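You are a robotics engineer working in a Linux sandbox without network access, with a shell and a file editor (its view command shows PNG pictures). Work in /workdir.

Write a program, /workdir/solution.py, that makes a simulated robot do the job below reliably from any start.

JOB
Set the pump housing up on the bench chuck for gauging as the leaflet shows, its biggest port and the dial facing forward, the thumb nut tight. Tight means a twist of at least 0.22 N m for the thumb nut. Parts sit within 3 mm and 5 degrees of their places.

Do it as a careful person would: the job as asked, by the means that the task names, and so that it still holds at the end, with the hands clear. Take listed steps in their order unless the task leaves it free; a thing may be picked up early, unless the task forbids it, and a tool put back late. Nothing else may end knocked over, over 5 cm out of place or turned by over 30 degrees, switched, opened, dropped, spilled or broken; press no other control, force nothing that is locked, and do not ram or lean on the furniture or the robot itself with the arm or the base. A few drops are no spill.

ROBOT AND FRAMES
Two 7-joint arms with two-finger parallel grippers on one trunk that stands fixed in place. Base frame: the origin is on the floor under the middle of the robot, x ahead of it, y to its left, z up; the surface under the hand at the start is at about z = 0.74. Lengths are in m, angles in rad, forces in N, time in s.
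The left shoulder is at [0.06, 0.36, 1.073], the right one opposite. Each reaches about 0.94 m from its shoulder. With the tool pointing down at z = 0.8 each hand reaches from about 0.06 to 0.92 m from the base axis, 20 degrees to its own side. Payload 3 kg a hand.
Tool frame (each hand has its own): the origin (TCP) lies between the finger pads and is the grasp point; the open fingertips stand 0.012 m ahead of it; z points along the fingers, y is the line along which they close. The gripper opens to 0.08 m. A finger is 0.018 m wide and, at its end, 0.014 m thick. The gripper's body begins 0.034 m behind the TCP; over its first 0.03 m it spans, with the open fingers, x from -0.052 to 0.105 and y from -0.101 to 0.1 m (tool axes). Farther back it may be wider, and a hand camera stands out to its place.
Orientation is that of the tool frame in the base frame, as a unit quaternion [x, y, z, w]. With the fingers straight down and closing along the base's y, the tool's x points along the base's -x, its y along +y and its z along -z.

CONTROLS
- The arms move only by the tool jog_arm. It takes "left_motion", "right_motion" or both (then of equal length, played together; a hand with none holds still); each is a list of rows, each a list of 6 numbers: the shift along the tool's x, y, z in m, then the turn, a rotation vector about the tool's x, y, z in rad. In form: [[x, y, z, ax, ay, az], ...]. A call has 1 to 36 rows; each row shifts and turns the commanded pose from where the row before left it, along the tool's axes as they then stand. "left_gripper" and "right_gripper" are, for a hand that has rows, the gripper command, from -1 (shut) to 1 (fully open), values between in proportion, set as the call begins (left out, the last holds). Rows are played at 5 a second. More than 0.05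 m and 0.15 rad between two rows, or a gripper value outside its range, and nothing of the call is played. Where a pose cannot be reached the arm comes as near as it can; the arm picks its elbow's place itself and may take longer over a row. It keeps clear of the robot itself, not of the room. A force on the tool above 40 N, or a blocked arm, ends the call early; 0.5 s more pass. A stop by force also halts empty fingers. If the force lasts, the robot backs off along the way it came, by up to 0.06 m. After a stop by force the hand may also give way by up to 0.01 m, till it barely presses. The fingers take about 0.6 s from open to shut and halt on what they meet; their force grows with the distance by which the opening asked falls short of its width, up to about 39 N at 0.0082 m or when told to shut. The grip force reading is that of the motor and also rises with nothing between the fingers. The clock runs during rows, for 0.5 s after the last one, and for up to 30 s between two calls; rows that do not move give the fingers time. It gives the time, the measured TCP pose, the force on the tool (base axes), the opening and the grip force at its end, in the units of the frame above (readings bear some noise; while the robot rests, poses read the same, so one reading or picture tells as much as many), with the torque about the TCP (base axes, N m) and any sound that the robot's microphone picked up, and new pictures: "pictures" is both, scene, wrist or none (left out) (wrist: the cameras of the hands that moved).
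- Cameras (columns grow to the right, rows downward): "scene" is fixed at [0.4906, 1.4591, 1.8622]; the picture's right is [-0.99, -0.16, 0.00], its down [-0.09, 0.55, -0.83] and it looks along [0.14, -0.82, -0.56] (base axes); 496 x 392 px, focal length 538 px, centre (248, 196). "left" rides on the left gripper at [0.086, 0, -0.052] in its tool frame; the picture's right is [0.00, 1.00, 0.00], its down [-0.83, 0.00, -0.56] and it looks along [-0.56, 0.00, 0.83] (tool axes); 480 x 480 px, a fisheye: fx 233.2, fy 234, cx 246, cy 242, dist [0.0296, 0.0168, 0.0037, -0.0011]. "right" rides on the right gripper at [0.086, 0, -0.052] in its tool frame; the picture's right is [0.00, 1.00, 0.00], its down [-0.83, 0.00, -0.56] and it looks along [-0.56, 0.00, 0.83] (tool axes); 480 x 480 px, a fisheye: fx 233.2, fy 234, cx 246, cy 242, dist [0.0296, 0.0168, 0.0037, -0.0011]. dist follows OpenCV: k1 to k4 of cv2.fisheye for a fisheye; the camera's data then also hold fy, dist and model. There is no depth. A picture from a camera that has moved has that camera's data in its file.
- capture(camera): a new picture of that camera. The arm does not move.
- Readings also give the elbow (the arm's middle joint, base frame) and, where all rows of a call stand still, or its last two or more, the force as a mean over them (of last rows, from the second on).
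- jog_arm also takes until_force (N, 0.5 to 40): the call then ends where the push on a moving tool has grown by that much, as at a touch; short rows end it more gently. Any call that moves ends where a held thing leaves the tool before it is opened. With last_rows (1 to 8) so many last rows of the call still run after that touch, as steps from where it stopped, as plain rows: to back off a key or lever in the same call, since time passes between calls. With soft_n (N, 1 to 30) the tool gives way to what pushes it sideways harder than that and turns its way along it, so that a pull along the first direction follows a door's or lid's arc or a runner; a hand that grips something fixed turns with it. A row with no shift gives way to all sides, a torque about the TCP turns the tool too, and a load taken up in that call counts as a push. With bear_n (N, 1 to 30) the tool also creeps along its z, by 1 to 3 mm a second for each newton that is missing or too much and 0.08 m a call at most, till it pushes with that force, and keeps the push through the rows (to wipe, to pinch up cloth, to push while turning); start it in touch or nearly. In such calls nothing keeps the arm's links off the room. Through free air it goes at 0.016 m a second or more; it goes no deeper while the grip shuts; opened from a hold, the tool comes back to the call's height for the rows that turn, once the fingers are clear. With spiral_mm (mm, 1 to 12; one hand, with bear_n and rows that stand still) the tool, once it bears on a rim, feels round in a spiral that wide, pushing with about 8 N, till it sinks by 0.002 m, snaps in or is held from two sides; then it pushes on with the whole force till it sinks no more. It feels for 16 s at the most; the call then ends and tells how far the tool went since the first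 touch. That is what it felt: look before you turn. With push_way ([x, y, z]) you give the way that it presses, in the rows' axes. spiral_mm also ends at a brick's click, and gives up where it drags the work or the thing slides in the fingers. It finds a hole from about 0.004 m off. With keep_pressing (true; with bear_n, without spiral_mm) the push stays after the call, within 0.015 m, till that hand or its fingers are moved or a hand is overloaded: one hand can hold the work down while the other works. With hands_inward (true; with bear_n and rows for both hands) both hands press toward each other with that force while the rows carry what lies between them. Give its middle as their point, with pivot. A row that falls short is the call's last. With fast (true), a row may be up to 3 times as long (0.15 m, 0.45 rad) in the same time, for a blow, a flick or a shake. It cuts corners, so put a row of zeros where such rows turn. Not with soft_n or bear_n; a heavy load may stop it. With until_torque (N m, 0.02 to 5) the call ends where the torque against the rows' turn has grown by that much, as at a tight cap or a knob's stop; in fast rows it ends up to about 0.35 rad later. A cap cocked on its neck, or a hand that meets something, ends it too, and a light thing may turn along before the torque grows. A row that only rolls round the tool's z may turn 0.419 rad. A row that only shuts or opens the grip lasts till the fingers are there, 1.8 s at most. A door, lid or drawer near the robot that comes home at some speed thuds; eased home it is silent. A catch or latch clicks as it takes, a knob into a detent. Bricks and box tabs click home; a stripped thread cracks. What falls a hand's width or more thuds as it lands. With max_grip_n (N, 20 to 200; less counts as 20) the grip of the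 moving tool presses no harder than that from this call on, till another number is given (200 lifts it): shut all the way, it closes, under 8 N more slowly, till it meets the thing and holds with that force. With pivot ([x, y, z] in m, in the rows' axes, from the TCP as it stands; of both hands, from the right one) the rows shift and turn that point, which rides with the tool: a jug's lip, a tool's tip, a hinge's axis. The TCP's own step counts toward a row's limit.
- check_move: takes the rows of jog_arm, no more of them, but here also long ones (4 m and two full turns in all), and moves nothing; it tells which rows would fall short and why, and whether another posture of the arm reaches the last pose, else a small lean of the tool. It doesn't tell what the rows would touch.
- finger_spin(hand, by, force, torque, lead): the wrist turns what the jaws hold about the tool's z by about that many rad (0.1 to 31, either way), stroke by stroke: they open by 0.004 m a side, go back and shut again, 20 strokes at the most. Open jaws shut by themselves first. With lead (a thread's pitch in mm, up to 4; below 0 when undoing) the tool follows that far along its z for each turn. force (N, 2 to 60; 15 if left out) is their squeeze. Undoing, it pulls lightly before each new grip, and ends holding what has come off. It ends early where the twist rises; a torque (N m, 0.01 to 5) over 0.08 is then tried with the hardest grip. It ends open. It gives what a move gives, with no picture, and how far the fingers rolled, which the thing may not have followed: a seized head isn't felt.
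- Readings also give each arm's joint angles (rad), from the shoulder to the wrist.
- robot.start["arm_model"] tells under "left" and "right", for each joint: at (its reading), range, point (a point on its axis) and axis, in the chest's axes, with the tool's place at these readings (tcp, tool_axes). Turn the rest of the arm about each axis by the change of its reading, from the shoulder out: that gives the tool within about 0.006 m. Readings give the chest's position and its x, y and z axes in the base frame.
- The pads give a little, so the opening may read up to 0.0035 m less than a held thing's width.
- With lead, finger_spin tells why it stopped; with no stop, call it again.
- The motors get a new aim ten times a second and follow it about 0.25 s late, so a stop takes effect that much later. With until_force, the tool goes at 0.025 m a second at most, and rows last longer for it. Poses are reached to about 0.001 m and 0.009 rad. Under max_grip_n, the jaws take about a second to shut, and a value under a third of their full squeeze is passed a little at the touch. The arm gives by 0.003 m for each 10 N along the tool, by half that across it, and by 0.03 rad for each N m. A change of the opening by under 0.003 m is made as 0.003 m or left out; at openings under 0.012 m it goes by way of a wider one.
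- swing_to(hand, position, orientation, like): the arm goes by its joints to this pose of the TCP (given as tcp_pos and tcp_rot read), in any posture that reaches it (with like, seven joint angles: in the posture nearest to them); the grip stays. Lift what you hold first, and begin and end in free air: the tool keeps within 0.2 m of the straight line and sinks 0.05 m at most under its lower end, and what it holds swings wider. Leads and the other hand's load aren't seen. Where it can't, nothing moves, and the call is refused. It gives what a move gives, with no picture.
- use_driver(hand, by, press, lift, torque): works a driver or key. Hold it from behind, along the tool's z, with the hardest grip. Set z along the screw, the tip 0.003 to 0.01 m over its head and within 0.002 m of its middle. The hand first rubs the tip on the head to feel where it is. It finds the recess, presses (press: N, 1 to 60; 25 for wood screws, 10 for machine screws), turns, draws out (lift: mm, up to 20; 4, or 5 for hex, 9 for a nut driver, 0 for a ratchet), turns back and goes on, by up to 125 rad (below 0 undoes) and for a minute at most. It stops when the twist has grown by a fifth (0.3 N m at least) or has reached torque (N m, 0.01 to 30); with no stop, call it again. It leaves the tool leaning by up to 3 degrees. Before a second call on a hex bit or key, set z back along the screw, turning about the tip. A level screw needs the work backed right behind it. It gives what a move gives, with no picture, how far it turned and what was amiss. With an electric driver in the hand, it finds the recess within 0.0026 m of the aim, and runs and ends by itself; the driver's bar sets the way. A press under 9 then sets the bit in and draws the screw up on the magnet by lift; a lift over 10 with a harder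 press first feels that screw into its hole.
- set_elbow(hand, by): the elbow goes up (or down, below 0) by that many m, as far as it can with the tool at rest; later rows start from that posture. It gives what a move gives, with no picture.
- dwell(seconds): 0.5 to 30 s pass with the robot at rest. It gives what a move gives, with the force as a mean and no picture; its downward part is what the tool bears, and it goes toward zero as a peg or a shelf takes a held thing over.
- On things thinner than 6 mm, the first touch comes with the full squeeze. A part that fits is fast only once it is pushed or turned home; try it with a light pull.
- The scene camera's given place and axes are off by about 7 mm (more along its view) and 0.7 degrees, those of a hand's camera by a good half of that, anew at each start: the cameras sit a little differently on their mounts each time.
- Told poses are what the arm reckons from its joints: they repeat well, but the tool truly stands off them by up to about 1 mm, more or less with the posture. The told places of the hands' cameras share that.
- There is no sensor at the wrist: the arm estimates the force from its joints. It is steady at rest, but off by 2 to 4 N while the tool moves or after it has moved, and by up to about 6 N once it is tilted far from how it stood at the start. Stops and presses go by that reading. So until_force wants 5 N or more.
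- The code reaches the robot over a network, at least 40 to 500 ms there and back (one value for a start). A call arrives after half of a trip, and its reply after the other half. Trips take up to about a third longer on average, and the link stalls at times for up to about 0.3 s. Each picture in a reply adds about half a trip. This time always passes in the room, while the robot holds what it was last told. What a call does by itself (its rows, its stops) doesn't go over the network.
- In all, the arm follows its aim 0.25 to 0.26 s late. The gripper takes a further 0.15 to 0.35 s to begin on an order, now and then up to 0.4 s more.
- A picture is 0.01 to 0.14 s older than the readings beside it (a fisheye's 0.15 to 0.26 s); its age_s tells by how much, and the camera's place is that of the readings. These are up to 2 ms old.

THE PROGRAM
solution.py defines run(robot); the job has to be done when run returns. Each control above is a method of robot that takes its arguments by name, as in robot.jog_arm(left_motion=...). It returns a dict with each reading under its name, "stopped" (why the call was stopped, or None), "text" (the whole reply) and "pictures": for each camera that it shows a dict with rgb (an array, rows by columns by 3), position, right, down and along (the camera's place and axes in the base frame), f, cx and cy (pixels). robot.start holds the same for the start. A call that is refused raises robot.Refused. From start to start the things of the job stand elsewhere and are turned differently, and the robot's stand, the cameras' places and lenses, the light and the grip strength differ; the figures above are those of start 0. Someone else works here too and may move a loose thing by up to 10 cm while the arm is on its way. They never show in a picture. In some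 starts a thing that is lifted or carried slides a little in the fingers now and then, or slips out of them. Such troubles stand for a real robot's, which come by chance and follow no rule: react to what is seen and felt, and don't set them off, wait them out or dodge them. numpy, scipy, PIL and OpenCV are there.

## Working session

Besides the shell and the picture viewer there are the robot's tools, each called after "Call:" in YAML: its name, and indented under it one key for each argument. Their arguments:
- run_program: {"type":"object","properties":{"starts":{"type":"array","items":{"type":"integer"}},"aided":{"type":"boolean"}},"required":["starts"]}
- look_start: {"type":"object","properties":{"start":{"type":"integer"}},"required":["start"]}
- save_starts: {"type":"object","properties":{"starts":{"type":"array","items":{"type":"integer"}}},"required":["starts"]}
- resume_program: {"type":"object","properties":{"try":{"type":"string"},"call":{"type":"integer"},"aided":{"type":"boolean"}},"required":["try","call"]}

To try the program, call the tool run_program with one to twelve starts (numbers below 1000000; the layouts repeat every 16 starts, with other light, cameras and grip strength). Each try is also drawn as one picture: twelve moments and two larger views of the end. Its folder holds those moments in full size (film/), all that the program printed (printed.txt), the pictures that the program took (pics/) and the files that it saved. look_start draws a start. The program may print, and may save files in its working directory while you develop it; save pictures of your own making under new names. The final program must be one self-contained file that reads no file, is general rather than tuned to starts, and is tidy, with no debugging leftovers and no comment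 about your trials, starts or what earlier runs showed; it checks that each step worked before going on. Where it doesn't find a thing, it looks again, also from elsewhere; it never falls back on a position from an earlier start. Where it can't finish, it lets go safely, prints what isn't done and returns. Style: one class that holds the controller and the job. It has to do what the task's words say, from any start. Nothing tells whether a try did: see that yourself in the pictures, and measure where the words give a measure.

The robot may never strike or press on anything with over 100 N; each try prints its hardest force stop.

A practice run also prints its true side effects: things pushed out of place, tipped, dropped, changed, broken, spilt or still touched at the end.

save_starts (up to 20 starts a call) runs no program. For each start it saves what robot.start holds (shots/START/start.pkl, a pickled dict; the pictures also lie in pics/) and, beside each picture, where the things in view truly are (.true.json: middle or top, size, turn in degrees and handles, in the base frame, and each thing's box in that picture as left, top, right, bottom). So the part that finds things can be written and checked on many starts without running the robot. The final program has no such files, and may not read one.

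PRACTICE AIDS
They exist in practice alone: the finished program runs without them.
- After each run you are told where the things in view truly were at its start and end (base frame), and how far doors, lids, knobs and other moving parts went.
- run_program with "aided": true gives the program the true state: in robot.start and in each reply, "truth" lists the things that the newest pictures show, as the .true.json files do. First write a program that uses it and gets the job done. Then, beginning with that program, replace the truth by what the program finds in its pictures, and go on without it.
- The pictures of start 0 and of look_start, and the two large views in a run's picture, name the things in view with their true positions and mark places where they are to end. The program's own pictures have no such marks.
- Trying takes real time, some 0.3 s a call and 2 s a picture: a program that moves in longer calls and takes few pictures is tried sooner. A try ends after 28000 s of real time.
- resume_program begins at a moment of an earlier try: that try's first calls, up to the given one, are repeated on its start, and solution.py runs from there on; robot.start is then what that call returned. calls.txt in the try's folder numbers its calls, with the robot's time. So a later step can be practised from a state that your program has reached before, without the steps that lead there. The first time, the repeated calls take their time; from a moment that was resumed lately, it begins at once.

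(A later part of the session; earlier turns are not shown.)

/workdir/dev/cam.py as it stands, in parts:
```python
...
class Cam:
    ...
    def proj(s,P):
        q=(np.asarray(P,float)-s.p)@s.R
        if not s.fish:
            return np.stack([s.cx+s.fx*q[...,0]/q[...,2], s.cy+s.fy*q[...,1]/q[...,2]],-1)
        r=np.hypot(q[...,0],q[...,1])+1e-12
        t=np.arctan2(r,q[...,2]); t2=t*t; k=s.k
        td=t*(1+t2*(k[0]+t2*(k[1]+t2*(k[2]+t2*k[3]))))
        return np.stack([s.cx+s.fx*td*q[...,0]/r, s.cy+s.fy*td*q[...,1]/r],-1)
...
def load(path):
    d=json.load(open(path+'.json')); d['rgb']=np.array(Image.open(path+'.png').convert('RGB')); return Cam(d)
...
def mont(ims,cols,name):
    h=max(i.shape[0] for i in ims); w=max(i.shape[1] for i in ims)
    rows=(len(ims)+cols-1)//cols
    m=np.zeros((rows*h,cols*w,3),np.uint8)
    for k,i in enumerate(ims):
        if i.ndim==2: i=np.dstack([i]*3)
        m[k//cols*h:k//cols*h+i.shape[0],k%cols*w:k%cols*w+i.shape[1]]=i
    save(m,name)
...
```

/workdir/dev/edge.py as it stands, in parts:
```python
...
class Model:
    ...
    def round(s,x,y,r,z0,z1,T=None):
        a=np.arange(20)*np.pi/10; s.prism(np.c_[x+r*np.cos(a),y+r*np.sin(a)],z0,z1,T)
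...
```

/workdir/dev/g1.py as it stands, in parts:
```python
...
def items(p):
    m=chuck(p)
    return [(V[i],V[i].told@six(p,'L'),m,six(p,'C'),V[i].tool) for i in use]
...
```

View /workdir/pics/a.png

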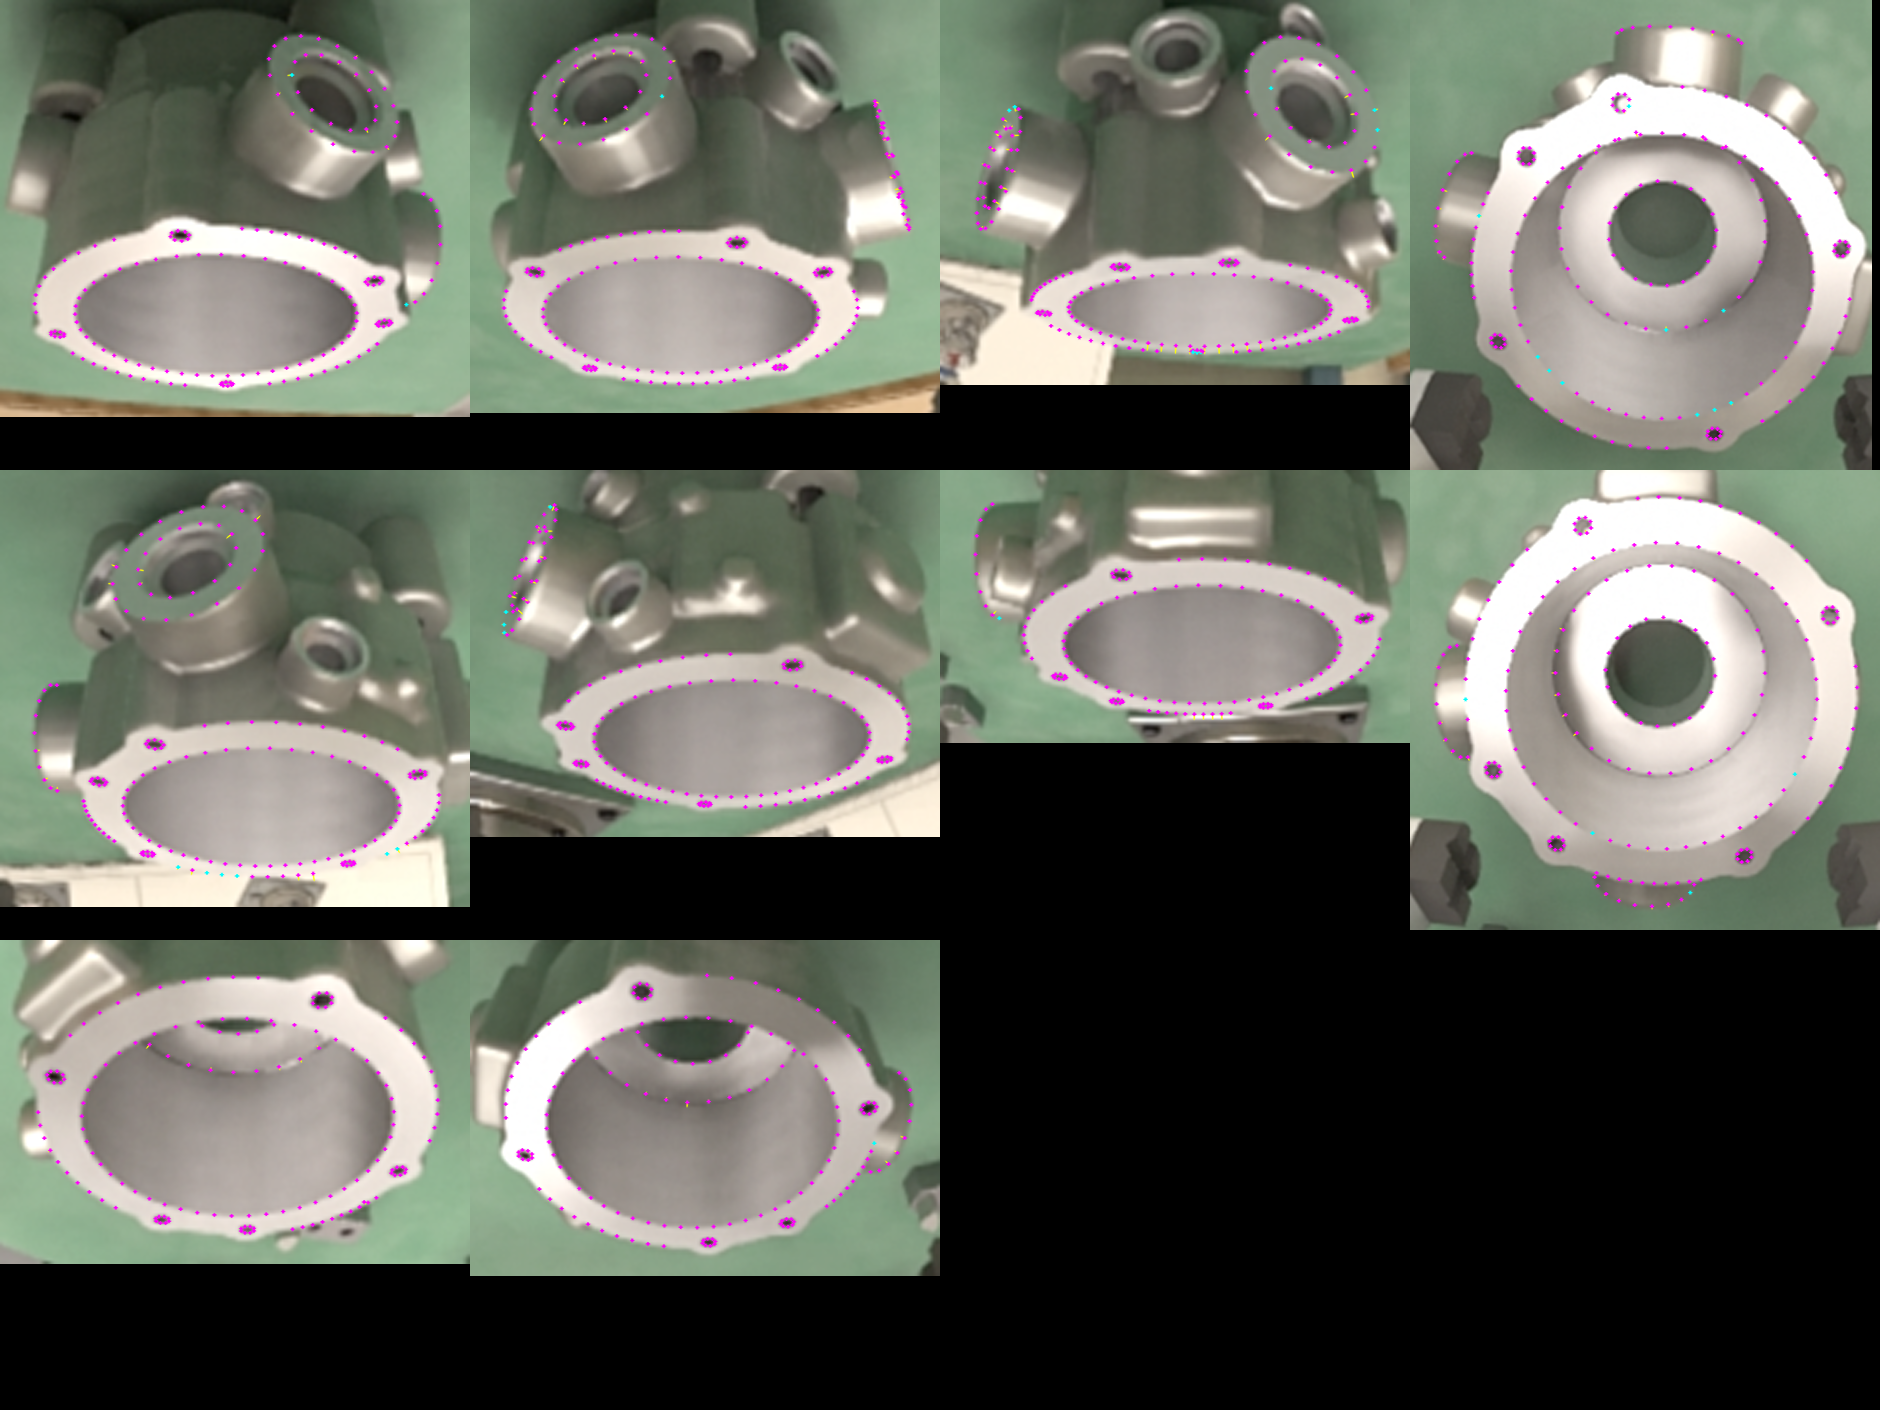

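Call:
save_starts:
  starts: [16,17,18,19,20,21,22,23,24,25,26,27,28,29,30,31]

```text
shots/16: start.pkl, pics/000_scene.true.json, pics/000_right.true.json, pics/000_left.true.json
shots/17: start.pkl, pics/000_scene.true.json, pics/000_right.true.json, pics/000_left.true.json
shots/18: start.pkl, pics/000_scene.true.json, pics/000_right.true.json, pics/000_left.true.json
shots/19: start.pkl, pics/000_scene.true.json, pics/000_right.true.json, pics/000_left.true.json
shots/20: start.pkl, pics/000_scene.true.json, pics/000_right.true.json, pics/000_left.true.json
shots/21: start.pkl, pics/000_scene.true.json, pics/000_right.true.json, pics/000_left.true.json
shots/22: start.pkl, pics/000_scene.true.json, pics/000_right.true.json, pics/000_left.true.json
shots/23: start.pkl, pics/000_scene.true.json, pics/000_right.true.json, pics/000_left.true.json
shots/24: start.pkl, pics/000_scene.true.json, pics/000_right.true.json, pics/000_left.true.json
shots/25: start.pkl, pics/000_scene.true.json, pics/000_right.true.json, pics/000_left.true.json
shots/26: start.pkl, pics/000_scene.true.json, pics/000_right.true.json, pics/000_left.true.json
shots/27: start.pkl, pics/000_scene.true.json, pics/000_right.true.json, pics/000_left.true.json
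shots/28: start.pkl, pics/000_scene.true.json, pics/000_right.true.json, pics/000_left.true.json
shots/29: start.pkl, pics/000_scene.true.json, pics/000_right.true.json, pics/000_left.true.json
shots/30: start.pkl, pics/000_scene.true.json, pics/000_right.true.json, pics/000_left.true.json
shots/31: start.pkl, pics/000_scene.true.json, pics/000_right.true.json, pics/000_left.true.json
```

```bash
cd /workdir/dev; df -h /workdir | tail -1; python3 -c "
from cam import *
ims=[]
for s in range(16,32):
    d=pickle.load(open(f'../shots/{s}/start.pkl','rb'))
    ims.append(d['pictures']['left' if s%2 else 'right']['rgb'][60:420])
mont(ims,4,'a')
for s in (0,16,1,17,5,21):
    print(s,[(t['name'][:5],t['centre'][:2],t['yaw']) for t in json.load(open(f'../shots/{s}/pics/000_left.true.json'))['things']][:4])
"
```

```text
/dev/vda        252G  1.6G   80G   2% /
0 [('top j', [0.648, 0.136], -103.0), ('top j', [0.645, 0.24], -100.0), ('top j', [0.829, 0.204], -87.0), ('pump ', [0.637, 0.36], -83.0)]
16 [('top j', [0.648, 0.136], -103.0), ('top j', [0.645, 0.24], -100.0), ('top j', [0.829, 0.204], -87.0), ('pump ', [0.637, 0.36], -83.0)]
1 [('top j', [0.629, 0.095], -120.0), ('top j', [0.795, 0.229], -95.0), ('top j', [0.69, 0.173], -51.0), ('pump ', [0.632, 0.364], -64.0)]
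17 [('top j', [0.629, 0.095], -120.0), ('top j', [0.795, 0.229], -95.0), ('top j', [0.69, 0.173], -51.0), ('pump ', [0.632, 0.364], -64.0)]
5 [('top j', [0.624, 0.223], -98.0), ('top j', [0.694, 0.147], -87.0), ('top j', [0.71, 0.222], -51.0), ('pump ', [0.832, 0.374], -55.0)]
21 [('top j', [0.624, 0.223], -98.0), ('top j', [0.694, 0.147], -87.0), ('top j', [0.71, 0.222], -51.0), ('pump ', [0.832, 0.374], -55.0)]
```

View /workdir/pics/a.png

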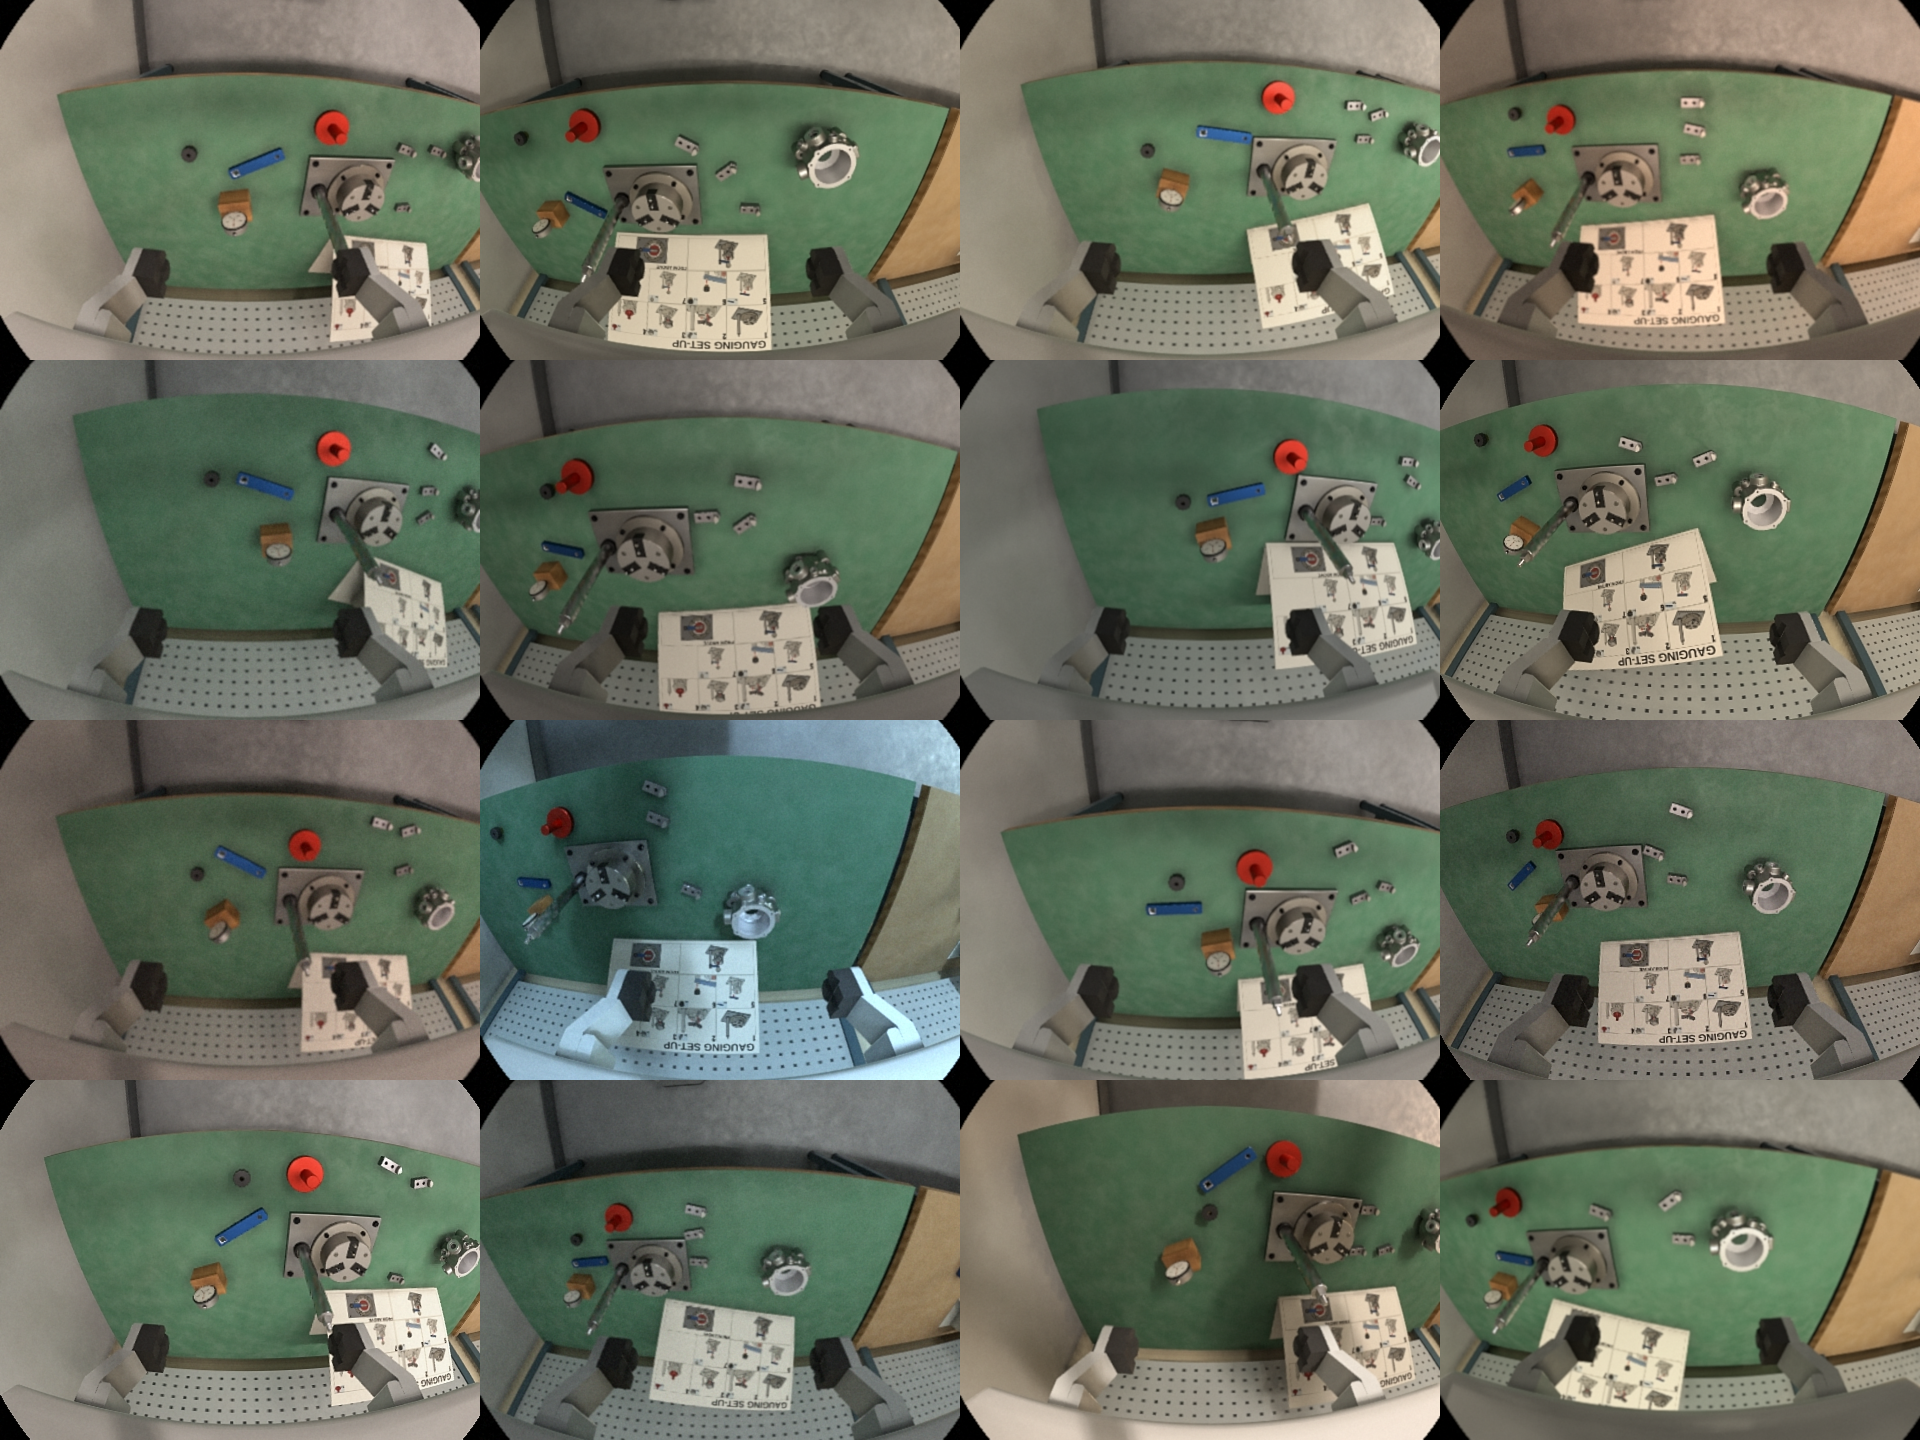

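```bash
cd /workdir/dev; cat > col.py <<'EOF'
from cam import *
import collections
S=collections.defaultdict(list); ims=[]
for s in range(32):
    d=pickle.load(open(f'../shots/{s}/start.pkl','rb'))
    for h in ('left','right'):
        c=Cam(d['pictures'][h]); im=cv2.GaussianBlur(c.rgb.astype(np.float32),(0,0),0.8)
        L=np.log(im+4); ch=np.dstack([L[...,0]-L[...,1],L[...,2]-L[...,1]])
        g=np.stack(np.meshgrid(np.linspace(0.55,0.9,40),np.linspace(-.45,.45,60),[0.74]),-1).reshape(-1,3)
        uv=c.proj(g).round().astype(int); uv=uv[(uv.min(1)>0)&(uv.max(1)<480)]
        b=np.median(ch[uv[:,1],uv[:,0]],0); lv=np.median(L[uv[:,1],uv[:,0],1])
        S['bench0'].append([*b,lv]); x=ch[uv[:,1],uv[:,0]]-b; S['mad'].append([*np.median(abs(x),0),0])
        for t in json.load(open(f'../shots/{s}/pics/000_{h}.true.json'))['things']:
            P=np.array(t['centre']); n=t['name']
            if (h=='left')!=(P[1]>0.05): continue
            a=np.radians(t['yaw']); e=np.array([np.cos(a),np.sin(a),0]); f=np.array([-e[1],e[0],0])
            if n=='top jaw': P=P+0.007*e+[0,0,0.002]
            if n=='pump housing': P=P+0.042*e+[0,0,0.044]
            if n=='setting disc': P=P+[-0.02,0,-0.018]
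            if n=='thumb nut': P=P+[0,0,0.01]
            if n=='dial gauge':
                u,v=c.proj(P*[1,1,0]+[-0.02,0,0.775]).round().astype(int); S['wood'].append([*(ch[v,u]-b),L[v,u,1]-lv]); P=P+[-0.012,0,0.02]
            u,v=c.proj(P).round().astype(int); S[n].append([*(ch[v,u]-b),L[v,u,1]-lv])
        if s in (0,9,14,25,27,30):
            x=ch-b; ims.append(np.clip(np.dstack([128+200*x[...,0],128+100*(L[...,1]-lv),128+200*x[...,1]]),0,255).astype(np.uint8)[60:420])
for k,v in S.items():
    print(k,len(v)); print(np.percentile(v,[0,10,50,90,100],axis=0).round(2).T)
mont(ims,4,'a')
EOF
python3 col.py
```

```text
bench0 64
[[-0.53 -0.3  -0.25 -0.22 -0.16]
 [-0.32 -0.3  -0.26 -0.21 -0.09]
 [ 3.86  4.48  4.67  4.86  4.95]]
mad 64
[[0.02 0.02 0.03 0.04 0.05]
 [0.01 0.01 0.02 0.02 0.02]
 [0.   0.   0.   0.   0.  ]]
top jaw 96
[[ 0.17  0.29  0.32  0.35  0.38]
 [ 0.09  0.17  0.21  0.22  0.24]
 [-0.27 -0.02  0.18  0.44  0.78]]
pump housing 32
[[ 0.14  0.27  0.31  0.33  0.34]
 [ 0.06  0.18  0.2   0.21  0.22]
 [-0.21  0.33  0.58  0.69  0.73]]
setting disc 32
[[ 1.25  1.37  1.53  1.74  2.18]
 [-0.31 -0.15 -0.05 -0.02  0.05]
 [-1.66 -1.   -0.63 -0.37 -0.29]]
gauge arm 32
[[-0.5  -0.45 -0.4  -0.37 -0.37]
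 [ 0.71  0.72  0.75  0.76  0.77]
 [-0.59 -0.56 -0.42 -0.3  -0.26]]
wood 32
[[ 0.6   0.6   0.62  0.64  0.66]
 [-0.38 -0.33 -0.25 -0.2  -0.2 ]
 [-0.65 -0.51 -0.28 -0.15  0.05]]
dial gauge 32
[[ 0.28  0.3   0.31  0.33  0.34]
 [ 0.09  0.11  0.13  0.17  0.18]
 [-0.73  0.09  0.19  0.57  0.8 ]]
thumb nut 32
[[ 0.27  0.28  0.32  0.36  0.4 ]
 [ 0.02  0.05  0.16  0.22  0.25]
 [-1.84 -1.64 -1.13 -0.6  -0.35]]
gauge rest 7
[[ 0.59  0.59  0.64  0.66  0.69]
 [-0.33 -0.3  -0.22 -0.19 -0.18]
 [-0.34 -0.33 -0.27 -0.25 -0.25]]
```

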